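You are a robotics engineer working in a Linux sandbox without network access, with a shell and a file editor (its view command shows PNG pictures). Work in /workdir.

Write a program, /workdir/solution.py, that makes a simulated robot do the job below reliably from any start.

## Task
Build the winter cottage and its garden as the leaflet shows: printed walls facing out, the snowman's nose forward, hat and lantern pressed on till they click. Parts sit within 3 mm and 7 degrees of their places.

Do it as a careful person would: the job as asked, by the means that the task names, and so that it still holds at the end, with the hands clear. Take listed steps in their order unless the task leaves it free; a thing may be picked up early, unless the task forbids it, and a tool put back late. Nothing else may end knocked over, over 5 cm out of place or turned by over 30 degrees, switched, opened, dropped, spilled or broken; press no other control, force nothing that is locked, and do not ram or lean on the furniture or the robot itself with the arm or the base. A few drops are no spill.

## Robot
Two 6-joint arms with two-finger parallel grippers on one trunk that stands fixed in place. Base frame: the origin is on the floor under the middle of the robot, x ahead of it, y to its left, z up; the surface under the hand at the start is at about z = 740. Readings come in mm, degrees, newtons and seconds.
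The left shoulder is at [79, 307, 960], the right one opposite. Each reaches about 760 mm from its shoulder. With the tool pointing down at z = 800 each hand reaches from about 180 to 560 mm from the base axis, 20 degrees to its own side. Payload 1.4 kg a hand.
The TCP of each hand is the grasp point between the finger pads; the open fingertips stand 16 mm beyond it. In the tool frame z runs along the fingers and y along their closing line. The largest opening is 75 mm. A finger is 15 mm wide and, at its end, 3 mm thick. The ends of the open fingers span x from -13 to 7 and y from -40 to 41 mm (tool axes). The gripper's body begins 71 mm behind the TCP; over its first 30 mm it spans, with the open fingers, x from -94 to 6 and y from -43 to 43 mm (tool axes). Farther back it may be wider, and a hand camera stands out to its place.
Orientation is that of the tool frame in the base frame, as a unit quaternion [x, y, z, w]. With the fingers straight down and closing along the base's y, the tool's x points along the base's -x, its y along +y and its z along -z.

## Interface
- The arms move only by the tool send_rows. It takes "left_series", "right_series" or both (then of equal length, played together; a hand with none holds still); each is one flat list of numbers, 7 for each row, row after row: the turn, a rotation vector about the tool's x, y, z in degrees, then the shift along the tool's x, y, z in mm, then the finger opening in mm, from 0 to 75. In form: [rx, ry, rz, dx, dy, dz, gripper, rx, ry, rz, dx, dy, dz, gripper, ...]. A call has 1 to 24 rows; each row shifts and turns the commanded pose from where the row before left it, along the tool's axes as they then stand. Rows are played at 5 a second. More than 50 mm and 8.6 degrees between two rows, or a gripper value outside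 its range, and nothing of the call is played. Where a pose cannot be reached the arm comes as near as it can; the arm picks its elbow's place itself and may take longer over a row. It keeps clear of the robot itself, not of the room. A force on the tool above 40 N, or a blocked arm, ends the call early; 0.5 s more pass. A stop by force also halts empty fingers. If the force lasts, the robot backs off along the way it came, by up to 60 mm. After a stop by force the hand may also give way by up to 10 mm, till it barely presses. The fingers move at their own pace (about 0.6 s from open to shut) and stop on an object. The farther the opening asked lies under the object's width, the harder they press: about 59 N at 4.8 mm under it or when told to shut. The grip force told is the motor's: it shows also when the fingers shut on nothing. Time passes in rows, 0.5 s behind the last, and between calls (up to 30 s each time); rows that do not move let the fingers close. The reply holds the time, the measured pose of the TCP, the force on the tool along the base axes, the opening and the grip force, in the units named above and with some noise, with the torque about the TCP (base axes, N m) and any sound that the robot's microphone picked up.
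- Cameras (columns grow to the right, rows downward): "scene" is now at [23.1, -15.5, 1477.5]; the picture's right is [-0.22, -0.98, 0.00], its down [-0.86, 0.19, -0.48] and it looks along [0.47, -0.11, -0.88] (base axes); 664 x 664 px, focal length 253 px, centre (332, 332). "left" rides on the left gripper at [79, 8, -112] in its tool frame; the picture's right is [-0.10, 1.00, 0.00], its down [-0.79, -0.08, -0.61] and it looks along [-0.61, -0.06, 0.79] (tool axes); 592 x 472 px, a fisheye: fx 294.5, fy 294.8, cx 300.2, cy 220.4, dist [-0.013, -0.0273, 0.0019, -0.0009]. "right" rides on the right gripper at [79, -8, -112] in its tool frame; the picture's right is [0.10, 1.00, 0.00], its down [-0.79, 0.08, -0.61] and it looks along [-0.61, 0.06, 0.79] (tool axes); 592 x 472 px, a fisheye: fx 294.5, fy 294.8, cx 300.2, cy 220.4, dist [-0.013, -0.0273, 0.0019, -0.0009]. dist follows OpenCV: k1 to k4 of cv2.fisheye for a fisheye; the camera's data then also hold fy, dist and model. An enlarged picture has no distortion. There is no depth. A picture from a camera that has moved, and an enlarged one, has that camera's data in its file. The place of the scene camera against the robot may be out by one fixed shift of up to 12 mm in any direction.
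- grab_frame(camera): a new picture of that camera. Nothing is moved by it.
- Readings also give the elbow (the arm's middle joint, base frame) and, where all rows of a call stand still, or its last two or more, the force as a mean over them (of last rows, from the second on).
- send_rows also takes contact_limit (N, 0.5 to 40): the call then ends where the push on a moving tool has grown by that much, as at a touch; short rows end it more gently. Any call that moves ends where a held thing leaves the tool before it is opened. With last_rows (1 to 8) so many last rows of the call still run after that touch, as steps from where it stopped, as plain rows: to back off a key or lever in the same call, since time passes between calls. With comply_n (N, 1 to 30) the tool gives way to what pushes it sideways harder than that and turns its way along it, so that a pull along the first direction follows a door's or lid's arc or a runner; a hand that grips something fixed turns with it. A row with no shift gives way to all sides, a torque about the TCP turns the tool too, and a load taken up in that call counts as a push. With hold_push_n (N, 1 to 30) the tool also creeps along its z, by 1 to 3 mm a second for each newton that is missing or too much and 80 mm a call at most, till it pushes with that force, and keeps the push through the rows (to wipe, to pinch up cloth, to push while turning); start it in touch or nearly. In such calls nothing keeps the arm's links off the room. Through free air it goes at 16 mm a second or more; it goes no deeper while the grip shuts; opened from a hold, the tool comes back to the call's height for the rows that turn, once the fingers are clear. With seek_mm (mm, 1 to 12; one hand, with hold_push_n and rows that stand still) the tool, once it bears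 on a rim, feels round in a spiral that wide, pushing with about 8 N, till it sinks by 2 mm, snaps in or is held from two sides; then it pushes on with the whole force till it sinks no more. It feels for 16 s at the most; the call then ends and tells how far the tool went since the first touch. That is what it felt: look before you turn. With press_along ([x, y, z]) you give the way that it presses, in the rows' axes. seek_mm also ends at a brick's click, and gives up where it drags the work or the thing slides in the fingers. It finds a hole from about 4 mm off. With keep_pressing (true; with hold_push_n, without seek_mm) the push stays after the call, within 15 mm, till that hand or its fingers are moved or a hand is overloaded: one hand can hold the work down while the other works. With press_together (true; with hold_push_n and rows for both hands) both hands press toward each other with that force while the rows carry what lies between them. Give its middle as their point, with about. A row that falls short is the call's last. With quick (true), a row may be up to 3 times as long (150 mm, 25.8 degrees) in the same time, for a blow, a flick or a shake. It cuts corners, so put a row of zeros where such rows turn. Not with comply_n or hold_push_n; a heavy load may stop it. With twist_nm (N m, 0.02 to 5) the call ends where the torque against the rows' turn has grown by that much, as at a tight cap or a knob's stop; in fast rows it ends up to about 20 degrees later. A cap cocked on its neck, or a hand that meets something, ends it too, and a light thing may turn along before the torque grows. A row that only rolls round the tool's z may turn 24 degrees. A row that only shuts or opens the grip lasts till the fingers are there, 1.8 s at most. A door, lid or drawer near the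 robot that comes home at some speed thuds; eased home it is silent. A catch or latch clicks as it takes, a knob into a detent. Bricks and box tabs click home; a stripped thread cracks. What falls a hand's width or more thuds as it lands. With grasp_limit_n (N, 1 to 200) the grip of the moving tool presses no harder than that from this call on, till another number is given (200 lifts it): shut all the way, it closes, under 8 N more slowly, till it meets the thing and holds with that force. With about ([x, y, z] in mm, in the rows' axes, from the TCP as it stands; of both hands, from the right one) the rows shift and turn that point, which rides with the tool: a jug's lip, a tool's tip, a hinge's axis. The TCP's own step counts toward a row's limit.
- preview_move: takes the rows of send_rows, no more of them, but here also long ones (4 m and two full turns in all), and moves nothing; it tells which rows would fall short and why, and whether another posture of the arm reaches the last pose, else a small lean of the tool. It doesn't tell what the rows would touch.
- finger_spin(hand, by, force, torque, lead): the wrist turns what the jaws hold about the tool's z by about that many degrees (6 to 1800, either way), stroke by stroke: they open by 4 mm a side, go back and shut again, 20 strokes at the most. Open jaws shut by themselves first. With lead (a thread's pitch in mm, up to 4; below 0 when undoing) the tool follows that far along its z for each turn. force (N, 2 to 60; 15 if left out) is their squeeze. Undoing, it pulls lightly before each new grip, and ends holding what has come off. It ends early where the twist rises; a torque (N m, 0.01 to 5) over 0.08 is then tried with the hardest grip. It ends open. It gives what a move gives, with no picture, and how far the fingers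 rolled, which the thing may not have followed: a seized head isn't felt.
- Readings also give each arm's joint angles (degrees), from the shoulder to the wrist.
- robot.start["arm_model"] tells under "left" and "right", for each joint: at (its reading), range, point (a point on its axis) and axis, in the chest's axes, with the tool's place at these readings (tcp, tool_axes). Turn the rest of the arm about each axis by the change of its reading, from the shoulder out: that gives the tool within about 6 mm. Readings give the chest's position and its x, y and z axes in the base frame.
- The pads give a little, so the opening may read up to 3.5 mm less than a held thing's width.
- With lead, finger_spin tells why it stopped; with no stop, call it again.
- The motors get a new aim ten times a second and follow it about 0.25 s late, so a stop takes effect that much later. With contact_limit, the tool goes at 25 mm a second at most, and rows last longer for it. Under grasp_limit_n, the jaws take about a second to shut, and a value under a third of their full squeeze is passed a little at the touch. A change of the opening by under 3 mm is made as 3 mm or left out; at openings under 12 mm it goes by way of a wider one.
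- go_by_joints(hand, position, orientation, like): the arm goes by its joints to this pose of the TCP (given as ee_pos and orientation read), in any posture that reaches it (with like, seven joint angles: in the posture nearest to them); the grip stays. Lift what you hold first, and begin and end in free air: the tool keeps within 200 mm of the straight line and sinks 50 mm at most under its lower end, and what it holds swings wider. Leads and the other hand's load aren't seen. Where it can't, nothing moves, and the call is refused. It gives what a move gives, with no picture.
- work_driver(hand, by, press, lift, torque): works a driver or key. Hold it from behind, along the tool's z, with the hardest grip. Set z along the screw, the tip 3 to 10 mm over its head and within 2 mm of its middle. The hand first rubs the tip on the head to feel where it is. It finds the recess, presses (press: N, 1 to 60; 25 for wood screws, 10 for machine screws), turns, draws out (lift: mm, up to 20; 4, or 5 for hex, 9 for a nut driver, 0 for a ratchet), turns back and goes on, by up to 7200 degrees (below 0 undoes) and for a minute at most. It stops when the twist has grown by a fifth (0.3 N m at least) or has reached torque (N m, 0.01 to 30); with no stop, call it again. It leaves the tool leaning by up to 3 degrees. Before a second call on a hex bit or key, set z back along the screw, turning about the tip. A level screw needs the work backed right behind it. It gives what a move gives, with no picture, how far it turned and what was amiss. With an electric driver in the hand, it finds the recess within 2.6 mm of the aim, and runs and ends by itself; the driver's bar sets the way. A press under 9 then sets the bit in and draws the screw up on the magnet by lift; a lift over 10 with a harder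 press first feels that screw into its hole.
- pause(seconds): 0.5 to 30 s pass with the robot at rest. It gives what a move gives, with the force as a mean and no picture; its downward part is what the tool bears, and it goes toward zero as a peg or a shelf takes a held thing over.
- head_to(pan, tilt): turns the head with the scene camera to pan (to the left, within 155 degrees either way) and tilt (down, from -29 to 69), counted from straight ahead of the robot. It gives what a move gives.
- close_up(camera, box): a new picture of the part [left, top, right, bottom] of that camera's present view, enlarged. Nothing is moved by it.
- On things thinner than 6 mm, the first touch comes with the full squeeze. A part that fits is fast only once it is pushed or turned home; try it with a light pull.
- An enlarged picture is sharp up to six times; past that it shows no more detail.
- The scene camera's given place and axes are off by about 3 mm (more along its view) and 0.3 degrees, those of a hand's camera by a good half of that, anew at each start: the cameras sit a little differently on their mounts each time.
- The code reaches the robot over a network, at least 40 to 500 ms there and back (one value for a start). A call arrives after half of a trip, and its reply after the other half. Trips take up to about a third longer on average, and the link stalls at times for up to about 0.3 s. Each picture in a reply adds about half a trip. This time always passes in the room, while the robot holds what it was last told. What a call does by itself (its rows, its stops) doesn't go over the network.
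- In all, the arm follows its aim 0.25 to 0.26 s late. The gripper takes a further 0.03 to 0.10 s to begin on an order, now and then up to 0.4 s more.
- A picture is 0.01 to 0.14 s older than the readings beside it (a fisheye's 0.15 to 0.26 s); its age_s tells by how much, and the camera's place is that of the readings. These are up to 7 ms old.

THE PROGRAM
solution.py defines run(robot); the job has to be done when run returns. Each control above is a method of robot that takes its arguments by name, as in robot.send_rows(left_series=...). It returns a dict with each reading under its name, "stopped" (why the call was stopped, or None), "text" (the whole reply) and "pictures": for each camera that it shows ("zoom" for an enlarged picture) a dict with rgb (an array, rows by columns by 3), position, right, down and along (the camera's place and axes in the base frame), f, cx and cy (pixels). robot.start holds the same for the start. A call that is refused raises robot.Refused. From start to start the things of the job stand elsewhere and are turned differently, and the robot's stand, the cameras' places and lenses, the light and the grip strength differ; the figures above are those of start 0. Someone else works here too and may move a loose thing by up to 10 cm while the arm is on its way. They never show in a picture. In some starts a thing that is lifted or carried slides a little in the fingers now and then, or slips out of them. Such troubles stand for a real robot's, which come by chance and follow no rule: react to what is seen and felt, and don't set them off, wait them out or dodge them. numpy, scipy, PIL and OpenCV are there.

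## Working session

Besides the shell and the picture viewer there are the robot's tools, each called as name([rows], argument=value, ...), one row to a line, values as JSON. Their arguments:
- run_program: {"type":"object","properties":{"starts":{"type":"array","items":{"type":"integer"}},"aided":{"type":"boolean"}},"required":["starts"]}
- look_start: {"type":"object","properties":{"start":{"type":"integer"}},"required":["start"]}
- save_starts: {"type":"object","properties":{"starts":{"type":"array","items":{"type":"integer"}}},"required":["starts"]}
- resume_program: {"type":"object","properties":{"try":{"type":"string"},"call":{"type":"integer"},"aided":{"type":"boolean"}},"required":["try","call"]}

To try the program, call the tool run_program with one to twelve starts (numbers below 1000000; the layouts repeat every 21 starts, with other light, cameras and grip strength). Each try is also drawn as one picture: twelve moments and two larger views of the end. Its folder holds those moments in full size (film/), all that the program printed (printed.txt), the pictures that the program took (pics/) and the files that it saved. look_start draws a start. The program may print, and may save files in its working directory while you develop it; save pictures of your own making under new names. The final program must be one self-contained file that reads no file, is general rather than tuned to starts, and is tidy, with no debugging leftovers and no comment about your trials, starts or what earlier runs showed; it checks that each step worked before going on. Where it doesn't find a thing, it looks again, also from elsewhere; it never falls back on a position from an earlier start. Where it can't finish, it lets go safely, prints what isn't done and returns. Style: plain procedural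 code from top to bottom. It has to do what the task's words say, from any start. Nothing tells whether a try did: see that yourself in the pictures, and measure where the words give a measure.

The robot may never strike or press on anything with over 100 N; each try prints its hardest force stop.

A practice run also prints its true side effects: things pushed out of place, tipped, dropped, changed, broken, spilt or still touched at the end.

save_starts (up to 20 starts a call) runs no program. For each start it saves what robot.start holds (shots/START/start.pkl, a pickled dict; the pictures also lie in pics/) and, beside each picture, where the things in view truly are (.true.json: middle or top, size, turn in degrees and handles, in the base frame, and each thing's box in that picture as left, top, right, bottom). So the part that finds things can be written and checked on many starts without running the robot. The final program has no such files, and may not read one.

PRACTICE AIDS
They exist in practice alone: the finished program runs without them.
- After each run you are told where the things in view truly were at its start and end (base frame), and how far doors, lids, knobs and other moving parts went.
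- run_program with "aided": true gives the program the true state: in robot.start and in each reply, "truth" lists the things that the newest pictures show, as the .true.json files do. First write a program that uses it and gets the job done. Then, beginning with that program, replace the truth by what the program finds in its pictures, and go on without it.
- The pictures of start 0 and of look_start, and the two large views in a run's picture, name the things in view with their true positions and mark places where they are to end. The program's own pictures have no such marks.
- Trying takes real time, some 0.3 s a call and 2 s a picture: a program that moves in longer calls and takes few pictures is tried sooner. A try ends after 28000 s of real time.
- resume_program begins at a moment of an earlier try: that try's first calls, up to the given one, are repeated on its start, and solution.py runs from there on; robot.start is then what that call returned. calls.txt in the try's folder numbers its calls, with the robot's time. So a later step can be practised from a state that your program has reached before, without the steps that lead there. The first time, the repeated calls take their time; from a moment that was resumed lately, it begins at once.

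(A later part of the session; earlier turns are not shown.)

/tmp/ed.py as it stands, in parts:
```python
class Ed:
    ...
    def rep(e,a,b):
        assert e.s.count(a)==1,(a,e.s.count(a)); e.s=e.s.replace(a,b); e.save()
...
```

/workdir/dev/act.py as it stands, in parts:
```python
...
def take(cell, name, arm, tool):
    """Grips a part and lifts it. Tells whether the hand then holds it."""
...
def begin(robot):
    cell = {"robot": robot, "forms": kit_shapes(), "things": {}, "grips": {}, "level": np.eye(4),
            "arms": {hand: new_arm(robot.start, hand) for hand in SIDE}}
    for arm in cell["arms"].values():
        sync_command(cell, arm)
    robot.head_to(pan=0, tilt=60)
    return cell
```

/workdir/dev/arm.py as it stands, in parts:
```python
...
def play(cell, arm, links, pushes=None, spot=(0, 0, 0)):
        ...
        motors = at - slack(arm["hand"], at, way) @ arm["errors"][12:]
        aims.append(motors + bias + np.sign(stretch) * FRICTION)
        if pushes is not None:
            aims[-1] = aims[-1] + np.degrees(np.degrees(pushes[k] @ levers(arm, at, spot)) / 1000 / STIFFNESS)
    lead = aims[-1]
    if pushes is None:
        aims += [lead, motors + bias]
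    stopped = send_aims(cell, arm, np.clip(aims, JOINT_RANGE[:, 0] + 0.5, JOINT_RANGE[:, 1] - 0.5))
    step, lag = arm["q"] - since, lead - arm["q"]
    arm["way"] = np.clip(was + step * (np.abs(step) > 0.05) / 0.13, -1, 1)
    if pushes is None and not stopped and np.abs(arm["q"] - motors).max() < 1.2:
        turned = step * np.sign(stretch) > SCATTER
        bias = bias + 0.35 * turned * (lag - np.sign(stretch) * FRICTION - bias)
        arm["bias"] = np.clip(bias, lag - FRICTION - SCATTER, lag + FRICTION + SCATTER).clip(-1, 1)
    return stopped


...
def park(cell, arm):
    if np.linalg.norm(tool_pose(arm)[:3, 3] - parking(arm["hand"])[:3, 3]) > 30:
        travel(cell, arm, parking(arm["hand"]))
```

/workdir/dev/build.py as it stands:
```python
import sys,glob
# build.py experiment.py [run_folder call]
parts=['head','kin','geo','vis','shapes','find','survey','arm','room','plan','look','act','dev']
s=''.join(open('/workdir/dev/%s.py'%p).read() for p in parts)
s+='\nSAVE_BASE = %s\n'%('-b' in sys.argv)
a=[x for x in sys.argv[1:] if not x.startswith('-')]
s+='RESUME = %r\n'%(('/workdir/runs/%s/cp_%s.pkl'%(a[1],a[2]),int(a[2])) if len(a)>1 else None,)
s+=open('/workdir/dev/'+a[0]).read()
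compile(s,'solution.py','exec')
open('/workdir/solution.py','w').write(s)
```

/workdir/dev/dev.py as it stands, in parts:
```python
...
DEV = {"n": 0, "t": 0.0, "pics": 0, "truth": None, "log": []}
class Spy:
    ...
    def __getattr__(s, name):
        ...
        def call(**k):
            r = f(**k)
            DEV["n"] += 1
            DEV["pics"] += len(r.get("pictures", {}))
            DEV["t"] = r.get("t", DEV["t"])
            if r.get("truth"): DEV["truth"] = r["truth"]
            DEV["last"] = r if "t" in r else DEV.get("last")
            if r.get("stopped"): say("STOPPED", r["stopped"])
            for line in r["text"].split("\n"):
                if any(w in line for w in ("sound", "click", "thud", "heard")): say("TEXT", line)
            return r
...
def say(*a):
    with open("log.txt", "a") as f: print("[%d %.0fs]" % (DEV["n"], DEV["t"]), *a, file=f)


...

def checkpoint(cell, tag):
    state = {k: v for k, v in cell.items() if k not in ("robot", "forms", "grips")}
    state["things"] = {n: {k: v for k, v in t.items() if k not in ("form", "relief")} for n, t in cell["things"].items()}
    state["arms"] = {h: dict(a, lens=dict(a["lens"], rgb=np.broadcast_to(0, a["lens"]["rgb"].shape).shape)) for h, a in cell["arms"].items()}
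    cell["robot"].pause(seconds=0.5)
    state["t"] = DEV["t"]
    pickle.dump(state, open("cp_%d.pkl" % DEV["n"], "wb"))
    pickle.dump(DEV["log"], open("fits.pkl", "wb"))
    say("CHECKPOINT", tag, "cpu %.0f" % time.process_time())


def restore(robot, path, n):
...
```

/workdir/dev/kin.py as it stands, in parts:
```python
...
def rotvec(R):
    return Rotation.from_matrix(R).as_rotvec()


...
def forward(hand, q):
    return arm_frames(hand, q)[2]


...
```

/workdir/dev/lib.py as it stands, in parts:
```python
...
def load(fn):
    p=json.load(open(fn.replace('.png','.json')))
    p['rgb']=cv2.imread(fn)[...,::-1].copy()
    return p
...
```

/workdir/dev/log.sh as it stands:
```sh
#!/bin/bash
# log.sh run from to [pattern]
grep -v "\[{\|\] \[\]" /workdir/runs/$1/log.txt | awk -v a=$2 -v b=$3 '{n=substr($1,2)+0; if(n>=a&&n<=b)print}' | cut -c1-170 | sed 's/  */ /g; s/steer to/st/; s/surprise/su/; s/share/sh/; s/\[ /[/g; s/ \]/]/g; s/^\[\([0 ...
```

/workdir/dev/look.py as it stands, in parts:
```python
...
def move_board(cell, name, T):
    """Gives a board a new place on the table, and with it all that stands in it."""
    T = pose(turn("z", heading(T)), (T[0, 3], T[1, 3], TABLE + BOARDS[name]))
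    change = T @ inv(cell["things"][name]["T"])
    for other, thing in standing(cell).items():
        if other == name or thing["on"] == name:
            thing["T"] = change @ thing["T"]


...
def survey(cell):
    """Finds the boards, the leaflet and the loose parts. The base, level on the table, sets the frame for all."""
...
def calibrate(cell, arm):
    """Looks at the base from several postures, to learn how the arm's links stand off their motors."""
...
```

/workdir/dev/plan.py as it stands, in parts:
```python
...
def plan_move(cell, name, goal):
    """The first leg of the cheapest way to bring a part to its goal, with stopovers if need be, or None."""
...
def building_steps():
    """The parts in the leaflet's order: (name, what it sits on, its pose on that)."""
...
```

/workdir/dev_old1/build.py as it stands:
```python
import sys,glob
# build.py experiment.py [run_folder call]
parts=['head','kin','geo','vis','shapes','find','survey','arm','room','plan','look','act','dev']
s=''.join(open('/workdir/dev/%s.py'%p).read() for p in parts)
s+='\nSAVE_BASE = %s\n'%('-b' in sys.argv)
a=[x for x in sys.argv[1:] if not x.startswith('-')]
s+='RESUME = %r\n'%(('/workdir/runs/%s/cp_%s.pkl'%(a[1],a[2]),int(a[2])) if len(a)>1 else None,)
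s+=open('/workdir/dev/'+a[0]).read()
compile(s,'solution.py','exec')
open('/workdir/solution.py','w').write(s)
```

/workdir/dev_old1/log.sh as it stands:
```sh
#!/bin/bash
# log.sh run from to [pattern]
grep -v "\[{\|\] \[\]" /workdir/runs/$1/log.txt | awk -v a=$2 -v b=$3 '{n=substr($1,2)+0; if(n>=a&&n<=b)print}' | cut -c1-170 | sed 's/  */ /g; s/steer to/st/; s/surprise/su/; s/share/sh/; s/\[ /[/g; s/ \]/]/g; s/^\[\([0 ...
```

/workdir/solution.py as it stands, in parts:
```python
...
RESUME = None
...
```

```bash
cd /workdir; for s in 0 1 2 13 16; do echo "== $s"; dev/log.sh 022_start$s 0 9999 "IN |RESULT|GAVE|LOST|MISSED|DRAG|dragged|STOP|CRASH|NO PLAN|TEXT|search|plan " | cut -c1-120 | head -40; done
```

```text
== 0
44 plan tea light right goal 1.2 [47. 33. 115. 12. 93. 7.]
63 IN tea light attempt 0 high -1.5
67 RESULT tea light True
68 plan door gable left goal 9.5 [1. 66. 47. 67. 40. -90.]
79 STOPPED stopped in row 3 (left hand): the force on the tool passed its limit at 40 N (the readings are from after the
91 IN door gable attempt 0 high -1.5
95 RESULT door gable True
96 DRAG base door gable right [-47.79 4.89] -89.42580069347089
105 MISSED door gable
106 DRAG rack side wall 1 left [-28.04 -0.65] -71.33749099899464
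119 dragged [513.84 126.53] -72.7639850036937
119 plan window gable left base 38.0 [10. 56. 59. 56. 72. -61.]
131 GAVE UP window gable
141 IN window gable attempt 0 high -0.4
145 DRAG base door gable right [-47.72 4.87] -89.42580069347089
151 plan window gable left base 22.6 [11. 45. 80. 43. 69. -59.]
164 search window gable 0.5209497162000983 [496.54 179. 758.63] None
164 NO PLAN window gable
164 RESULT window gable False
165 NO PLAN side wall 1
165 RESULT side wall 1 False
166 NO PLAN side wall 2
166 RESULT side wall 2 False
167 plan roof right goal 7.8 [60. 45. 85. 24. 122. 47.]
180 GAVE UP roof
188 TEXT heard: thud, thud
190 plan roof right goal 8.4 [59. 24. 125. -9. 89. -1.]
201 search roof 0.0 None None
201 RESULT roof False
202 NO PLAN green tree
202 RESULT green tree False
203 NO PLAN teal tree
203 RESULT teal tree False
204 NO PLAN gold tree
204 RESULT gold tree False
205 NO PLAN snowman body
205 RESULT snowman body False
206 NO PLAN lamp post
206 RESULT lamp post False
207 NO PLAN gate post 1
== 1
44 plan tea light right goal 0.9 [48. 41. 100. 24. 89. -2.]
65 IN tea light attempt 0 high -1.2
69 RESULT tea light True
70 plan door gable left goal 10.0 [1. 62. 55. 62. 40. -88.]
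98 IN door gable attempt 1 high -2.2
102 RESULT door gable True
103 DRAG base door gable right [-28.06 0.14] -87.42864311992129
116 dragged [472.83 -124.31] -87.11251400134398
116 DRAG rack side wall 1 left [-39.59 0.13] -69.44895770781976
129 dragged [497.83 134.56] -70.46574148171605
129 plan window gable left base 16.7 [10. 50. 70. 50. 73. -59.]
156 GAVE UP window gable
159 GAVE UP window gable
163 GAVE UP window gable
179 IN window gable attempt 0 high 1.7
183 plan window gable left base 14.8 [10. 41. 90. 35. 67. -58.]
193 search window gable 0.4539523635075628 [483.72 184.32 757.45] None
193 NO PLAN window gable
193 RESULT window gable False
194 NO PLAN side wall 1
194 RESULT side wall 1 False
195 NO PLAN side wall 2
195 RESULT side wall 2 False
196 plan roof right goal 6.8 [60. 57. 63. 28. 104. 21.]
209 search roof 0.7272942388908156 [338.26 179.68 758.01] None
209 plan roof right goal 7.9 [55. 55. 60. 42. 63. -47.]
217 MISSED roof
218 plan roof right goal 12.6 [62. 58. 55. 45. 111. 41.]
231 GAVE UP roof
239 TEXT heard: thud, thud
241 plan roof right goal 3.5 [47. 32. 105. 45. 85. 77.]
252 search roof 0.0 None None
252 RESULT roof False
253 NO PLAN green tree
253 RESULT green tree False
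254 NO PLAN teal tree
254 RESULT teal tree False
255 NO PLAN gold tree
255 RESULT gold tree False
256 NO PLAN snowman body
== 2
44 plan tea light right goal 0.4 [60. 39. 103. 28. 90. -0.]
64 IN tea light attempt 0 high -1.4
68 RESULT tea light True
69 plan door gable left goal 3.8 [1. 35. 96. 47. 65. -86.]
83 GAVE UP door gable
92 IN door gable attempt 0 high 0.5
96 plan door gable left goal 8.7 [35. 30. 106. 22. 102. 27.]
111 IN door gable attempt 0 high 1.3
115 RESULT door gable True
116 plan window gable left base 13.9 [6. 45. 80. 54. 80. -80.]
134 IN window gable attempt 0 high 1.4
138 plan window gable right goal 1.9 [47. 56. 58. 54. 106. 51.]
153 search window gable 0.06458854551680164 [152.65 -349.21 741.4] None
153 RESULT window gable False
154 plan side wall 1 left base 12.3 [10. 23. 118. 36. 80. -77.]
165 GAVE UP side wall 1
168 GAVE UP side wall 1
185 IN side wall 1 attempt 1 high 0.5
189 NO PLAN side wall 1
189 RESULT side wall 1 False
190 NO PLAN side wall 2
190 RESULT side wall 2 False
191 plan roof right goal 4.8 [78. 60. 58. 56. 109. -106.]
198 MISSED roof
199 plan roof right goal 6.1 [67. 60. 52. 50. 81. -25.]
203 MISSED roof
204 plan roof right goal 8.0 [71. 64. 44. 62. 113. 65.]
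209 MISSED roof
210 plan roof right goal 12.8 [76. 62. 53. 61. 104. -107.]
215 MISSED roof
216 plan roof right goal 14.1 [65. 57. 59. 41. 79. -26.]
223 MISSED roof
224 plan roof left None 12.2 [22. 9. 135. 31. 92. 25.]
245 plan roof right goal 1.8 [60. 45. 80. 51. 88. -29.]
253 MISSED roof
254 plan roof right goal 3.6 [54. 46. 78. 56. 90. 53.]
261 MISSED roof
262 plan roof right goal 7.4 [71. 34. 106. 33. 109. -110.]
267 MISSED roof
268 plan roof right goal 9.8 [61. 49. 72. 58. 90. -29.]
== 13
43 plan tea light right goal 0.9 [50. 41. 99. 25. 90. 0.]
61 IN tea light attempt 0 high -2.0
65 RESULT tea light True
66 plan door gable left goal 4.5 [-2. 48. 75. 58. 60. -92.]
87 IN door gable attempt 0 high 1.0
91 RESULT door gable True
92 plan window gable left base 17.9 [5. 58. 54. 67. 80. -84.]
110 IN window gable attempt 0 high 0.6
114 plan window gable right goal 4.3 [48. 51. 71. 38. 112. 44.]
138 IN window gable attempt 0 high 1.7
142 RESULT window gable True
143 DRAG base door gable right [-15.16 0.13] -89.8621347145122
145 plan side wall 1 left goal 8.4 [-9. 38. 101. 49. 46. -102.]
159 GAVE UP side wall 1
162 GAVE UP side wall 1
165 GAVE UP side wall 1
169 GAVE UP side wall 1
183 search side wall 1 0.5134962509565766 [370.15 33.64 741.44] None
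183 NO PLAN side wall 1
183 RESULT side wall 1 False
184 NO PLAN side wall 2
184 RESULT side wall 2 False
185 plan roof left goal 2.9 [33. 13. 132. 36. 90. -74.]
193 MISSED roof
194 plan roof left goal 4.4 [14. 11. 135. 35. 90. 87.]
206 GAVE UP roof
216 NO PLAN roof
216 RESULT roof False
217 NO PLAN green tree
217 RESULT green tree False
218 NO PLAN teal tree
218 RESULT teal tree False
219 NO PLAN gold tree
219 RESULT gold tree False
220 NO PLAN snowman body
220 RESULT snowman body False
221 NO PLAN lamp post
221 RESULT lamp post False
222 NO PLAN gate post 1
222 RESULT gate post 1 False
== 16
42 plan tea light right goal 0.7 [33. 19. 138. 8. 88. -7.]
60 IN tea light attempt 0 high -1.4
64 RESULT tea light True
65 plan door gable left goal 2.3 [1. 51. 68. 61. 80. -91.]
87 IN door gable attempt 0 high -0.2
91 RESULT door gable True
92 plan window gable left goal 5.6 [3. 64. 43. 73. 115. 92.]
160 IN window gable attempt 5 high -0.1
164 RESULT window gable True
165 plan side wall 1 left goal 3.4 [-4. 36. 98. 48. 70. -96.]
176 GAVE UP side wall 1
180 GAVE UP side wall 1
184 GAVE UP side wall 1
188 GAVE UP side wall 1
202 search side wall 1 0.5233028539510707 [329.61 78.42 741.81] None
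202 NO PLAN side wall 1
202 RESULT side wall 1 False
203 NO PLAN side wall 2
203 RESULT side wall 2 False
204 plan roof left None 18.9 [13. 13. 130. 27. 88. -15.]
220 TEXT heard: thud, thud
222 plan roof right goal 8.4 [45. 22. 120. 43. 89. 15.]
237 search roof 0.0 None None
237 RESULT roof False
238 NO PLAN green tree
238 RESULT green tree False
239 NO PLAN teal tree
239 RESULT teal tree False
240 NO PLAN gold tree
240 RESULT gold tree False
241 NO PLAN snowman body
241 RESULT snowman body False
242 plan lamp post right goal 1.9 [-5. 56. 70. 56. 94. -55.]
253 GAVE UP lamp post
263 plan lamp post left goal 0.3 [66. 51. 79. 45. 90. -4.]
278 GAVE UP lamp post
288 plan lamp post left goal 3.0 [58. 54. 75. 54. 86. 58.]
299 GAVE UP lamp post
309 plan lamp post left None 9.198169678288368e+40 [45. 64. 75. 55. 47. 69.]
312 plan lamp post left None 9.198169678288368e+40 [47. 68. 63. 67. 54. 61.]
```

```bash
cd /workdir; dev/log.sh 022_start3 0 110 | head -90
```

```text
15 fit base sh 0.92 n 541 su 0.4 d [-4.7 -6.3 4.] [-0.3 -0.8 -0.6]
18 fit base sh 0.92 n 537 su 0.8 d [0.2 0.4 2.6] [0.2 0.4 -0.1]
21 fit base sh 0.56 n 587 su 1.4 d [-2.8 -5.9 1.3] [-0.3 0.2 -0.2]
24 fit base sh 0.86 n 596 su 1.3 d [-3.5 -2.4 0.1] [-0.1 0. -0.3]
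26 fit base sh 0.84 n 596 su 0.9 d [-0.7 0.2 -0.8] [0. 0.1 0.]
31 fit base sh 0.98 n 541 su 0.9 d [-8.1 -6.4 -5.6] [-0.4 3. -1.7]
34 fit base sh 0.95 n 556 su 0.8 d [-1.4 -0.8 2.] [0.1 -0.1 0.2]
36 fit base sh 0.98 n 495 su 1.0 d [-1.4 1.5 -1.1] [0.2 0.2 -0.1]
38 fit base sh 0.98 n 413 su 5.4 d [-11. -12.3 -8.] [-1.8 1.8 0.]
38 fit base sh 0.98 n 413 su 3.0 d [-11. -12.2 -7.6] [-2.1 2. 0.]
41 fit base sh 0.98 n 575 su 2.4 d [7.3 4.7 4.3] [0.6 -1. 0.1]
44 CHECKPOINT tea light cpu 11
44 plan tea light right goal 0.4 [40. 13. 146. 11. 90. 0.]
49 fit base sh 0.98 n 310 su 0.8 d [1.1 -0.5 -0.5] [-0. -0.1 -0.3]
49 near tea light 0.52 [0. 0. 0.]
50 fit tea light sh 0.91 n 177 col 0.48 su 1.5 d [-0.4 0.7 -0.7] [0. -0. -0.]
51 inch 36.48 [26.6 4.7 24.4 -1.7 0.3 0.4]
51 MISSED tea light
52 plan tea light left goal 1.1 [69. 50. 83. 27. 90. -1.]
57 fit rack sh 0.77 n 1088 su 0.8 d [1.1 -0.8 -0.7] [-0.1 -0. 0.]
57 near tea light 0.0 [-9. -9. 0.]
67 search tea light 0.3206734506765603 [231.37 -155.7 739.93] None
67 plan tea light right goal 1.7 [47. 15. 144. 19. 86. -63.]
71 fit base sh 0.98 n 402 su 0.8 d [-0.7 -1.2 -0.9] [-0.1 0.2 0.2]
71 near tea light 0.0 [-9. -9. 0.]
81 search tea light 0.3697054866901449 [231.34 -155.74 739.95] None
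81 plan tea light left goal 2.6 [67. 55. 73. 42. 72. -61.]
85 fit rack sh 0.60 n 478 su 0.3 d [0.3 -0.8 -0.1] [0. -0.1 -0.1]
85 near tea light 0.0 [-9. -9. 0.]
95 search tea light 0.3324448891232202 [231.35 -155.9 739.93] None
95 plan tea light right goal 2.7 [34. 15. 144. 19. 94. 63.]
99 fit base sh 0.98 n 589 su 0.4 d [-0.8 -0.4 -0.1] [-0. 0.1 -0.]
99 near tea light 0.42 [0. 3. 0.]
100 fit tea light sh 0.68 n 180 col 0.46 su 0.7 d [0.4 0.6 -0.2] [0. -0. -0.]
102 inch 336.68 [187.5 -212.5 180.4 -7.6 -1.3 21.]
102 MISSED tea light
104 plan tea light left goal 3.6 [71. 54. 74. 42. 107. 60.]
108 fit rack sh 0.79 n 1991 su 1.0 d [0.7 2.2 -1.4] [0.1 0.1 0.1]
108 near tea light 0.0 [-9. -9. 0.]
```

```bash
cd /workdir; sed -n '36,56p' runs/022_start3/calls.txt | cut -c1-260; ls runs/022_start3 | head -20; ls runs/022_start3/pics | head
```

```text
36 83.7 s grab_frame
37 86.7 s send_rows
38 87.1 s grab_frame
39 88.5 s send_rows
40 91.8 s send_rows
41 92.2 s grab_frame
42 94.2 s send_rows
43 95.5 s send_rows
44 96.8 s pause
45 98.4 s send_rows
46 103.0 s send_rows
47 104.6 s send_rows
48 108.7 s send_rows
49 109.1 s grab_frame
50 109.8 s close_up
51 113.8 s send_rows
52 117.3 s send_rows
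53 121.2 s send_rows
54 123.5 s send_rows
55 124.8 s send_rows
56 129.9 s send_rows
calls.txt
cp_1039.pkl
cp_1221.pkl
cp_1234.pkl
cp_1247.pkl
cp_1260.pkl
cp_1274.pkl
cp_166.pkl
cp_217.pkl
cp_230.pkl
cp_243.pkl
cp_256.pkl
cp_355.pkl
cp_44.pkl
cp_468.pkl
cp_604.pkl
cp_722.pkl
cp_830.pkl
cp_965.pkl
film
000_left.json
000_left.png
000_right.json
000_right.png
000_scene.json
000_scene.png
007_scene.json
007_scene.png
008_zoom.json
008_zoom.png
```

```bash
cd /workdir; dev/log.sh 022_start2 68 160 | cut -c1-130
```

```text
68 fit tea light sh 0.73 n 132 col 0.77 su 1.5 d [-0.7 0.5 -0.8] [0.1 0. -0.]
68 RESULT tea light True
69 CHECKPOINT door gable cpu 12
69 plan door gable left goal 3.8 [1. 35. 96. 47. 65. -86.]
74 fit rack sh 0.80 n 1537 su 0.8 d [-1.9 0.5 0.1] [-0. 0.3 0.2]
75 fit door gable sh 0.85 n 159 col 0.00 su 0.7 d [0.1 0.2 -0.2] [-0.1 0. -0.]
76 inch 1.47 [-0.2 0.2 -1.4 0.1 0.1 0.]
77 inch 0.51 [-0.1 -0. -0.5 0.1 0.1 0.2] asked [0. -0.2 0. 0. 0. 0.3] got [0.02 -0.17 0.05 -0.08 -0. 0.4]
78 gripped door gable 2.2 36.7
83 fit base sh 0.40 n 813 su 2.4 d [3.7 -3.2 2.8] [-0.5 -0.3 -0.]
83 fit base sh 0.42 n 813 su 1.2 d [3.7 -3.3 2.7] [-0.6 -0.3 0.]
83 fit base sh 0.50 n 818 su 1.7 d [8. -6.6 6.6] [-1.1 -0.7 0.]
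83 GAVE UP door gable
87 fit base sh 0.94 n 756 su 1.2 d [-0.7 -0.9 -1.2] [0.1 0.1 -0.2]
87 fit held door gable sh 0.69 n 146 col 0.00 su 0.4 d [-0.2 0. -0.2] [0. -0.4 -0.1]
89 fit base sh 0.94 n 492 su 0.6 d [0.1 0.6 -0.3] [0. 0. 0.1]
89 inch 0.82 [-0.7 0.4 0. 0.1 0.1 -0.1]
90 dip to [2.5 -2.2 11.5 -4. -5.] off [2.1 -1.1 11.1]
90 touch -0.4 trim [0.1 0. -0.4]
91 st [0. 0. 4.] off [0.7 1.5 1.] [-8.8, 4.1, 1.8] 2.2
92 st [0.3 0.8 -2.] off [-0.3 1.1 0.5] [-3.8, 1.7, 8.0] 2.2
92 IN door gable attempt 0 high 0.5
96 fit door gable sh 0.83 n 172 col 0.00 su 1.0 d [0.3 0.5 0.1] [0. 0. -0.1]
96 plan door gable left goal 8.7 [35. 30. 106. 22. 102. 27.]
98 fit base sh 0.96 n 506 su 0.8 d [0.4 0.9 -0.] [-0. 0. 0.2]
99 fit door gable sh 0.83 n 172 col 0.00 su 1.2 d [0.3 0.5 0.1] [-0. 0.1 -0.1]
100 inch 0.68 [-0.3 -0.2 -0.5 -0.1 0.1 0.]
101 gripped door gable 2.2 36.6
106 fit base sh 0.92 n 735 su 1.3 d [1.2 -1.8 1.] [-0.3 -0.1 -0.]
106 fit held door gable sh 0.85 n 146 col 0.00 su 0.9 d [-0.4 0.4 -0.1] [-0.2 -0. -0.1]
108 fit base sh 0.94 n 391 su 0.9 d [-1.2 0.1 -0.5] [0. 0.2 -0.]
108 inch 0.74 [-0.3 -0.7 -0.1 0. -0. -0.]
109 dip to [2.5 2.2 11.5 -4. 5.] off [2.9 2. 10.6]
109 touch -0.9 trim [0.2 0. -0.9]
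110 st [0. 0. 4.] off [1.7 -0.1 1.7] [8.1, -3.9, 5.0] 2.2
111 st [0.8 -0.1 -2.] off [0.6 0.8 1.3] [2.7, -1.3, 2.3] 2.2
111 IN door gable attempt 0 high 1.3
115 fit door gable sh 0.82 n 176 col 0.00 su 3.2 d [1.6 -0.7 3.7] [-0.2 -0. -0.2]
115 RESULT door gable True
116 CHECKPOINT window gable cpu 17
116 plan window gable left base 13.9 [6. 45. 80. 54. 80. -80.]
118 fit rack sh 0.79 n 1255 su 0.4 d [0.2 0.3 0.4] [0. 0. -0.]
119 fit window gable sh 0.89 n 175 col 0.00 su 0.3 d [0. 0.1 -0.] [0. 0.1 0.]
120 inch 1.25 [-0.3 0.4 -1.1 0. 0. 0.]
121 gripped window gable 2.2 37.0
126 fit base sh 0.93 n 580 su 0.5 d [-0.2 0.4 -0.3] [0. 0. -0.1]
126 fit held window gable sh 0.81 n 145 col 0.00 su 1.2 d [-0.9 -0.2 -0.4] [-0. -0.9 -0.2]
128 fit base sh 0.95 n 374 su 0.8 d [-1.1 -0.3 -0.3] [-0. 0.1 -0.1]
128 inch 0.54 [0. 0.5 -0.1 0. -0. -0.1]
129 dip to [2.5 -2.2 11.5 -4. -5.] off [4.2 -1.9 14.5]
129 touch 3.0 trim [-0.9 -0.1 2.6]
130 inch 1.39 [0.3 1.4 0.1 0. 0.1 0.]
131 inch 0.46 [-0.1 -0.3 0. -0. 0.1 0.3] asked [0. 0. 0. 0. 0. 1.3] got [0.14 0.05 -0. -0.04 0.08 1.01]
132 dip to [2.5 -2.2 11.5 -4. -5.] off [3. -2.6 12.1]
133 st [0. 0. 4.] off [0.4 2.8 1.7] [-5.0, 2.4, 0.4] 2.2
134 st [0.2 1.4 -2.] off [-0.1 2. 1.4] [6.2, -3.0, 6.9] 2.2
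134 IN window gable attempt 0 high 1.4
138 fit window gable sh 0.85 n 175 col 0.00 su 3.1 d [-0.1 1.9 0.4] [-0. -0.1 0.1]
138 plan window gable right goal 1.9 [47. 56. 58. 54. 106. 51.]
143 fit base sh 0.42 n 376 su 1.3 d [-1.4 2.3 -0.6] [0.1 0.1 0.2]
143 fit base sh 0.57 n 396 su 2.1 d [-3.8 5.1 6.9] [0.4 -0.4 0.4]
144 fit window gable sh 0.09 n 276 col 0.00 su 1.5 d [0. 0.7 -0.] [-0.1 0. -0.1]
153 search window gable 0.06458854551680164 [152.65 -349.21 741.4] None
153 RESULT window gable False
154 CHECKPOINT side wall 1 cpu 20
154 plan side wall 1 left base 12.3 [10. 23. 118. 36. 80. -77.]
157 fit rack sh 0.80 n 1110 su 0.5 d [-0.8 0.7 -0.3] [0.1 0. -0.1]
158 fit side wall 1 sh 0.89 n 169 col 0.00 su 0.6 d [0.2 -0.1 0.1] [0.2 -0. -0.]
159 inch 1.22 [-0.9 -0.4 -0.7 0. 0.1 0.]
160 gripped side wall 1 2.2 37.0
```

```bash
cd /workdir/dev; python3 - <<'EOF'
from ed import Ed
e=Ed('look.py')
e.rep('''        if other == name or thing["on"] == name:
            thing["T"] = change @ thing["T"]
''','''        if other == name or thing["on"] == name:
            thing["T"] = T if other == name else change @ thing["T"]
''')
e=Ed('dev.py')
e.rep('''            if r.get("stopped"): say''','''            with open("texts.txt", "a") as f: print("[%d] %s %s" % (DEV["n"], name, r["text"][:r["text"].find("left_ee_pos")]), file=f)
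            if r.get("stopped"): say''')
EOF
cat ed.py
cat > e16.py <<'EOF'

def experiment(robot):
    cell = restore(robot, *RESUME)
    name, on, place = building_steps()[0]
    move = plan_move(cell, name, cell["things"][on]["T"] @ place)
    arm = cell["arms"][move["hand"]]
    say(arm["errors"])
    take(cell, name, arm, move["tool"])
    say(DEV["last"]["text"])
EOF
python3 build.py e16.py 022_start3 44
```

```text
class Ed:
    def __init__(e,f): e.f='/workdir/dev/'+f; e.s=open(e.f).read()
    def rep(e,a,b):
        assert e.s.count(a)==1,(a,e.s.count(a)); e.s=e.s.replace(a,b); e.save()
    def between(e,a,b,new):
        i=e.s.index(a); j=e.s.index(b,i+1) if b else len(e.s); e.s=e.s[:i]+new+e.s[j:]; e.save()
    def save(e): open(e.f,'w').write(e.s)
```

resume_program(try="022_start3", call=44)

```text
start 3: the program ran to its end; ended at 97 s after 0 calls; force stops 0; side effects: none; picture: runs/023_start3/film.png
truly, at the start (base frame, mm): snowy garden base middle [396.0, -67.0, 749.0], turned -97.0 degrees; door gable middle [463.0, 265.0, 800.0], turned -85.0 degrees; window gable middle [502.0, 268.0, 800.0], turned -85.0 degrees; side wall middle [383.0, 258.0, 780.0], turned -85.0 degrees; side wall middle [423.0, 261.0, 780.0], turned -85.0 degrees; picket fence middle [392.0, 154.0, 767.0], turned -85.0 degrees; picket fence middle [432.0, 158.0, 767.0], turned -85.0 degrees; picket fence middle [472.0, 161.0, 767.0], turned -85.0 degrees; picket fence middle [512.0, 165.0, 767.0], turned -85.0 degrees; cottage roof middle [251.0, 168.0, 778.0], turned -99.0 degrees; battery tea light middle [223.0, -159.0, 758.0], turned -81.0 degrees; green paper tree middle [654.0, -246.0, 788.0], turned -159.0 degrees; teal paper tree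 middle [597.0, -476.0, 779.0], turned 110.0 degrees; gold paper tree middle [388.0, -434.0, 770.0], turned 168.0 degrees; snowman body middle [582.0, -237.0, 772.0], turned 9.0 degrees; snowman head middle [238.0, 1.0, 749.0], turned -95.0 degrees
truly, at the end (base frame, mm): snowy garden base middle [396.0, -67.0, 749.0], turned -97.0 degrees; door gable middle [463.0, 265.0, 800.0], turned -85.0 degrees; window gable middle [502.0, 268.0, 800.0], turned -85.0 degrees; side wall middle [383.0, 258.0, 780.0], turned -85.0 degrees; side wall middle [423.0, 261.0, 780.0], turned -85.0 degrees; picket fence middle [392.0, 154.0, 767.0], turned -85.0 degrees; picket fence middle [432.0, 158.0, 767.0], turned -85.0 degrees; picket fence middle [472.0, 161.0, 767.0], turned -85.0 degrees; picket fence middle [512.0, 165.0, 767.0], turned -85.0 degrees; cottage roof middle [251.0, 168.0, 778.0], turned -99.0 degrees; battery tea light middle [223.0, -159.0, 758.0], turned -81.0 degrees; green paper tree middle [654.0, -246.0, 788.0], turned -159.0 degrees; teal paper tree middle [597.0, -476.0, 779.0], turned 110.0 degrees; gold paper tree middle [388.0, -434.0, 770.0], turned 168.0 degrees; snowman body middle [582.0, -237.0, 772.0], turned 9.0 degrees; snowman head middle [238.0, 1.0, 749.0], turned -95.0 degrees
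```

```bash
cd /workdir; cat runs/023_start3/crash.txt | tail -8; python3 - <<'EOF'
import pickle,numpy as np
np.set_printoptions(precision=2,suppress=True,linewidth=200)
c=pickle.load(open('/workdir/runs/022_start3/cp_44.pkl','rb'))
for h,a in c['arms'].items(): print(h,a['errors'][:6],a['errors'][18:])
print(c['things']['base']['T'][:3,3])
L=pickle.load(open('/workdir/runs/022_start3/fits.pkl','rb'))
for l in L[:14]:
    if 'q' in l: print(l['n'],l['q'],l['way'])
EOF
```

```text
  File "solution.py", line 1082, in play
    stopped = send_aims(cell, arm, np.clip(aims, JOINT_RANGE[:, 0] + 0.5, JOINT_RANGE[:, 1] - 0.5))
  File "solution.py", line 1045, in send_aims
    reply = cell["robot"].send_rows(**{hand + "_series": part.ravel().tolist()}, **options)
  File "solution.py", line 2146, in call
    r = f(**k)
        ^
UnboundLocalError: cannot access local variable 'f' where it is not associated with a value
left [12.06  3.33  2.77  0.   -0.01 -0.  ] [ 0.11 -0.02  0.83  0.02 -0.17  1.16  0.09  0.07 -0.03 -0.05 -0.01 -0.04 -0.05 -0.03 -0.01]
right [-1.95  4.16  1.86  0.   -0.01  0.  ] [ 0.09 -0.12  0.47 -2.99 -0.26 -1.59 -0.21  0.13  0.25  0.02  0.2  -0.01 -0.13 -0.09 -0.03]
[403.57 -63.23 758.  ]
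15 [ 34.09  10.43 123.93  16.6   83.61 -10.8 ] [ 1.  1.  1. -1. -1. -1.]
18 [ 60.25  56.74  52.89  66.35 128.58  48.71] [ 1. -1.  1. -1.  1.  1.]
21 [ 92.13  12.84 114.28  50.27 127.98  51.31] [ 1. -1.  1. -1. -1.  1.]
24 [ 84.06 -35.11 149.27  29.79 118.83  -3.61] [-1. -1.  1. -1. -1. -1.]
26 [ 84.62 -35.09 149.28  29.98 119.1   -3.5 ] [ 1.   -1.    1.    1.    1.   -0.16]
31 [ 22.05   9.5  124.39  16.9   83.58 -11.09] [ 1.  1.  1. -1. -1. -1.]
34 [ 78.64  22.99  99.7   59.01 121.38  53.8 ] [ 1.  1.  1. -1.  1.  1.]
36 [ 55.38  -5.32 127.96  37.88  94.81 -32.21] [-1. -1.  1. -1. -1. -1.]
38 [ 48.02  67.39  29.39  88.69 105.   -22.5 ] [-1.  1. -1.  1.  1.  1.]
38 [ 48.02  67.39  29.39  88.69 105.   -22.5 ] [-1.  1. -1.  1.  1.  1.]
41 [27.27 17.39 93.75 60.85 88.31 10.8 ] [-1. -1.  1.  1. -1.  1.]
49 [ 37.94   9.29 131.    35.6   91.94  -1.21] [ 1.  1.  1. -1. -1. -1.]
57 [25.24 15.28 71.5  65.7  93.98 12.2 ] [ 1.  1. -1.  1.  1.  1.]
```

```bash
cd /workdir/dev; python3 - <<'EOF'
from ed import Ed
e=Ed('dev.py')
e.rep('''as f: print("[%d] %s %s" % (DEV["n"], name, r["text"][:r["text"].find("left_ee_pos")]), file=f)''','''as out: print("[%d] %s %s" % (DEV["n"], name, r["text"][:r["text"].find("left_ee_pos")].replace("\\n", " | ")), file=out)''')
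e=Ed('arm.py')
e.rep('''    step, lag = arm["q"] - since, lead - arm["q"]
''','''    step, lag = arm["q"] - since, lead - arm["q"]
    trace_play(arm, motors, pushes)
''')
s=open('dev.py').read()
s=s.replace('def checkpoint(cell','''def trace_play(arm, motors, pushes):
    if pushes is None and np.abs(arm["q"] - motors).max() > 1.5: say("ASTRAY", arm["hand"], "wanted", motors.round(1), "off", (arm["q"] - motors).round(1))


def checkpoint(cell''')
open('dev.py','w').write(s)
EOF
cat > e16.py <<'EOF'

def experiment(robot):
    cell = begin(robot)
    survey(cell)
    for arm in cell["arms"].values():
        calibrate(cell, arm)
        park(cell, arm)
    name, on, place = building_steps()[0]
    move = plan_move(cell, name, cell["things"][on]["T"] @ place)
    arm = cell["arms"][move["hand"]]
    say(arm["errors"])
    take(cell, name, arm, move["tool"])
    say(DEV["last"]["text"])
EOF
python3 build.py e16.py
```

```text
(no output)
```

run_program(starts=[3], aided=true)

```text
start 3: the program ran to its end; ended at 131 s after 50 calls; force stops 0; side effects: none; picture: runs/024_start3/film.png
truly, at the start (base frame, mm): snowy garden base middle [396.0, -67.0, 749.0], turned -97.0 degrees; door gable middle [463.0, 265.0, 800.0], turned -85.0 degrees; window gable middle [502.0, 268.0, 800.0], turned -85.0 degrees; side wall middle [383.0, 258.0, 780.0], turned -85.0 degrees; side wall middle [423.0, 261.0, 780.0], turned -85.0 degrees; picket fence middle [392.0, 154.0, 767.0], turned -85.0 degrees; picket fence middle [432.0, 158.0, 767.0], turned -85.0 degrees; picket fence middle [472.0, 161.0, 767.0], turned -85.0 degrees; picket fence middle [512.0, 165.0, 767.0], turned -85.0 degrees; cottage roof middle [251.0, 168.0, 778.0],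 turned -99.0 degrees; battery tea light middle [223.0, -159.0, 758.0], turned -81.0 degrees; green paper tree middle [654.0, -246.0, 788.0], turned -159.0 degrees; teal paper tree middle [597.0, -476.0, 779.0], turned 110.0 degrees; gold paper tree middle [388.0, -434.0, 770.0], turned 168.0 degrees; snowman body middle [582.0, -237.0, 772.0], turned 9.0 degrees; snowman head middle [238.0, 1.0, 749.0], turned -95.0 degrees
truly, at the end (base frame, mm): snowy garden base middle [396.0, -67.0, 749.0], turned -97.0 degrees; door gable middle [463.0, 265.0, 800.0], turned -85.0 degrees; window gable middle [502.0, 268.0, 800.0], turned -85.0 degrees; side wall middle [383.0, 258.0, 780.0], turned -85.0 degrees; side wall middle [423.0, 261.0, 780.0], turned -85.0 degrees; picket fence middle [392.0, 154.0, 767.0], turned -85.0 degrees; picket fence middle [432.0, 158.0, 767.0], turned -85.0 degrees; picket fence middle [472.0, 161.0, 767.0], turned -85.0 degrees; picket fence middle [512.0, 165.0, 767.0], turned -85.0 degrees; cottage roof middle [251.0, 168.0, 778.0], turned -99.0 degrees; battery tea light middle [223.0, -159.0, 758.0], turned -81.0 degrees; green paper tree middle [654.0, -246.0, 788.0], turned -159.0 degrees; teal paper tree middle [597.0, -476.0, 779.0], turned 110.0 degrees; gold paper tree middle [388.0, -434.0, 770.0], turned 168.0 degrees; snowman body middle [582.0, -237.0, 772.0], turned 9.0 degrees; snowman head middle [238.0, 1.0, 749.0], turned -95.0 degrees
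```

```bash
cd /workdir; dev/log.sh 024_start3 0 110 | cut -c1-200 | tail -42; sed -n '28,52p' runs/024_start3/texts.txt | cut -c1-330
```

```text
35 fit base sh 0.50 n 589 su 0.4 d [-1.5 0.6 0.7] [-0. 0. 0.2]
35 fit base sh 0.50 n 589 su 0.3 d [-2.3 0.4 0.9] [0. 0. 0.4]
36 ASTRAY right wanted [57.2 -35.2 148.5 42.7 101.4 -34.7] off [0.5 -1.6 -1.5 1.9 0.6 0.4]
37 fit base sh 0.97 n 585 su 0.9 d [-2.3 2.8 0.9] [0.1 0. 0.3]
39 fit base sh 0.98 n 492 su 1.0 d [-1.7 0.2 2.8] [-0.1 0.1 0.3]
40 ASTRAY right wanted [8.9 -34.6 148.3 42.9 77.6 35.6] off [-1.1 -1.5 -1.8 1.9 -0.6 -1.]
41 fit base sh 0.97 n 596 su 0.7 d [-1.3 -0.4 -1.2] [0.1 0.4 0.]
42 ASTRAY right wanted [-54.6 4.7 95.5 83. 90.3 2.] off [-0.4 0.4 -2. 1.3 -0.6 -0.2]
42 [-3.68 1.38 1.71 -0. -0. 0. 0.69 0.42 0.24 -0. -0. -0. -0. -0. -0. -0.01 0. -0. -0.01 -0.17 0.28 -3.1 -0.18 -1.5 0.15 0.04 0.
44 ASTRAY right wanted [39.1 6. 142.4 24.5 89.8 0.7] off [0.1 -1.8 -0.7 2.2 0.5 -0.5]
45 fit base sh 0.98 n 271 su 0.9 d [-0.9 0.1 -0.4] [0.1 0.1 -0.1]
45 near tea light 0.59 [0. 0. 0.]
46 fit tea light sh 0.81 n 178 col 0.52 su 1.1 d [-0.5 -0.1 -0.4] [-0.1 -0. -0.]
47 ASTRAY right wanted [39.4 14.1 145.4 13.3 89.7 1.1] off [-0.5 -2.2 0.1 1.7 0.3 -0.2]
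47 inch 8.18 [1.5 -2.2 7.7 0. -0.3 -0.1]
48 ASTRAY right wanted [38.9 14.1 145.5 13.2 89.2 0.9] off [-0.1 -1.9 0. 1.5 0.4 0.]
48 inch 7.06 [1. -1.4 6.8 0.2 -0.2 -0.1] asked [0. 2.17 0. -1.75 -0.85 0.] got [-0.09 0.24 0.01 -0.24 -0.41 0.]
49 ASTRAY right wanted [38.8 14.1 145.5 13.2 89.1 0.9] off [-0.2 -2.2 -0.1 1.7 0.4 -0.]
49 inch 8.37 [2. -1.3 8. 0.3 -0.2 -0.2] asked [0. 1.92 0. -1.53 -0.55 0.] got [-0.21 -0.27 -0.08 0.16 -0.1 -0.]
49 MISSED tea light
50 ASTRAY right wanted [38.6 2.3 141.3 28.6 89.5 0.8] off [-0.3 -2.4 -0.5 1.5 0.2 -0.2]
50 t: 130.8
left_ee_pos: [188.4, 501.4, 995.3]
left_orientation: [-0.452, 0.892, 0.0, -0.007]
left_contact_force: [0.9, 0.8, 0.4]
left_torque: [0.02, 0.02, -0.05]
left_width: 75.0
left_grip_force: 0.1
left_joint angles: [-56.6, 3.0, 0.0, 98.2, 79.5, 90.4, -2.8]
left_elbow: [79.0, 327.9, 1224.1]
right_ee_pos: [228.7, -165.1, 828.2]
right_orientation: [-0.322, 0.943, 0.029, 0.075]
right_contact_force: [1.9, 1.9, -1.1]
right_torque: [0.0, 0.04, -0.02]
right_width: 53.0
right_grip_force: 0.0
right_joint angles: [38.2, -0.1, 0.0, 140.8, 30.1, 89.7, 0.6]
right_elbow: [75.0, -288.1, 1224.1]
right joints allow a turn about the tool's z of: [120.0, -70.0]
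chest position: [0.2, -0.1, 960.0]
chest axes: [[1.0, 0.0, 0.0], [0.0, 1.0, 0.0], [0.0, 0.0, 1.0]]
head pan, tilt: [-0.1, 60.1]
[28] send_rows t: 67.7 | 
[29] send_rows t: 72.2 | 
[30] send_rows t: 76.0 | 
[31] send_rows t: 79.5 | 
[32] grab_frame take
[33] send_rows t: 84.4 | 
[34] send_rows t: 87.5 | 
[35] grab_frame take
[36] send_rows t: 93.5 | 
[37] grab_frame take
[38] send_rows t: 98.4 | 
[39] grab_frame take
[40] send_rows t: 104.6 | 
[41] grab_frame take
[42] send_rows t: 110.3 | 
[43] send_rows t: 115.0 | 
[44] send_rows t: 119.1 | 
[45] grab_frame take
[46] close_up 3.64 times; it has an f, cx and cy of its ow
[47] send_rows t: 124.0 | 
[48] send_rows t: 125.9 | 
[49] send_rows t: 127.7 | 
[50] send_rows t: 130.8 | 
```

```bash
cd /workdir; dev/log.sh 024_start3 0 36 | cut -c1-200; cat dev/lib.py | head -20; cd dev; python3 - <<'EOF'
from lib import *
import re
for line in open('/workdir/runs/024_start3/log.txt'):
    if 'ASTRAY' in line:
        a,b=[np.array(x.split(),float) for x in re.findall(r'\[([-\d\. ]+)\]',line)]
        h='right' if 'right' in line else 'left'
        A,B=forward(h,a),forward(h,a+b)
        print(line[:8],h,(B-A)[:3,3].round(1),np.degrees(rotvec(B[:3,:3]@A[:3,:3].T)).round(1))
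import pickle
EOF
```

```text
15 fit base sh 0.91 n 542 su 0.4 d [-4.8 -6.6 3.9] [-0.3 -0.8 -0.6]
18 fit base sh 0.93 n 551 su 0.7 d [-0.2 0.2 2.7] [0.1 0.4 -0.1]
21 fit base sh 0.57 n 587 su 1.3 d [-2.3 -5.5 1.9] [-0.3 0.1 -0.2]
24 fit base sh 0.94 n 486 su 1.3 d [-3.3 -3.3 0.1] [-0.3 0.2 -0.2]
27 fit base sh 0.79 n 496 su 0.7 d [-1.3 -1.4 -0.3] [-0.2 0.1 -0.1]
29 ASTRAY left wanted [-56.2 1.5 98.2 79.5 90.3 -2.2] off [-0.5 1.7 -0. -0. 0.1 -0.7]
32 fit base sh 0.98 n 541 su 0.9 d [-7.6 -7.4 -5.5] [-0.4 3. -1.8]
34 ASTRAY right wanted [90.4 4.9 126.4 58.6 127.8 67.] off [0.3 -1.1 -0.9 2. -0.1 0.4]
35 fit base sh 0.49 n 589 su 0.4 d [-1.2 0.6 0.6] [0. 0. 0.1]
35 fit base sh 0.50 n 589 su 0.4 d [-1.5 0.6 0.7] [-0. 0. 0.2]
35 fit base sh 0.50 n 589 su 0.3 d [-2.3 0.4 0.9] [0. 0. 0.4]
36 ASTRAY right wanted [57.2 -35.2 148.5 42.7 101.4 -34.7] off [0.5 -1.6 -1.5 1.9 0.6 0.4]
left_ee_pos: [188.4, 501.4, 995.3]
left_orientation: [-0.452, 0.892, 0.0, -0.007]
left_contact_force: [0.9, 0.8, 0.4]
left_torque: [0.02, 0.02, -0.05]
left_width: 75.0
left_grip_force: 0.1
left_joint angles: [-56.6, 3.0, 0.0, 98.2, 79.5, 90.4, -2.8]
left_elbow: [79.0, 327.9, 1224.1]
right_ee_pos: [228.7, -165.1, 828.2]
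right_orientation: [-0.322, 0.943, 0.029, 0.075]
right_contact_force: [1.9, 1.9, -1.1]
right_torque: [0.0, 0.04, -0.02]
right_width: 53.0
right_grip_force: 0.0
right_joint angles: [38.2, -0.1, 0.0, 140.8, 30.1, 89.7, 0.6]
right_elbow: [75.0, -288.1, 1224.1]
right joints allow a turn about the tool's z of: [120.0, -70.0]
chest position: [0.2, -0.1, 960.0]
chest axes: [[1.0, 0.0, 0.0], [0.0, 1.0, 0.0], [0.0, 0.0, 1.0]]
head pan, tilt: [-0.1, 60.1]
import json,glob,pickle,os
_d='/workdir/dev/'
for _f in ['head','kin','geo','vis','shapes','find','survey','arm','room','plan','look','act','dev']:
    exec(compile(open(_d+_f+'.py').read(),_d+_f+'.py','exec'))
np.set_printoptions(precision=2,suppress=True,linewidth=170)
def load(fn):
    p=json.load(open(fn.replace('.png','.json')))
    p['rgb']=cv2.imread(fn)[...,::-1].copy()
    return p
def draw(view,marks,S=2,col=(0,255,0),im=None):
    if im is None: im=cv2.resize(view['rgb'].astype(np.uint8)[...,::-1],None,fx=S,fy=S,interpolation=cv2.INTER_CUBIC)
    uv=(project(view,marks[:,:3])+0.5)*S-0.5
    for u,v in uv:
        if 0<=u<im.shape[1]-1 and 0<=v<im.shape[0]-1: im[int(v+.5),int(u+.5)]=col
    return im
def runpics(run):
    """pair log entries with their picture files"""
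    L=pickle.load(open(run+'/log.pkl','rb'))
    fs=[f for f in sorted(glob.glob(run+'/pics/*.png')) if not os.path.basename(f).startswith('000')]
    out=[];k=0;last=None
[29 72s] left [-1.8  2.5 -6.5] [-1.4  1.  -0.2]
[34 88s] right [-1.5 -0.5  8. ] [ 0.2  0.  -0. ]
[36 94s] right [ 0.3  0.7 10.9] [ 0.9 -1.  -0.1]
[40 105s right [ 2.8 -2.  12.2] [ 0.4 -1.6  0. ]
[42 110s right [ 1.4 -2.1  6.6] [ 0.1 -0.7 -0.2]
[44 119s right [ 1.4 -0.8  8.7] [-0.2 -0.6  0.5]
[47 124s right [ 1.3 -2.6  7.5] [ 0.  -0.5 -0.3]
[48 126s right [ 1.  -1.2  6.7] [-0.1 -0.6 -0.2]
[49 128s right [ 1.9 -0.9  8. ] [ 0.1 -0.7 -0.3]
[50 131s right [ 3.4  0.3 10. ] [ 0.7 -1.2 -0.1]
```

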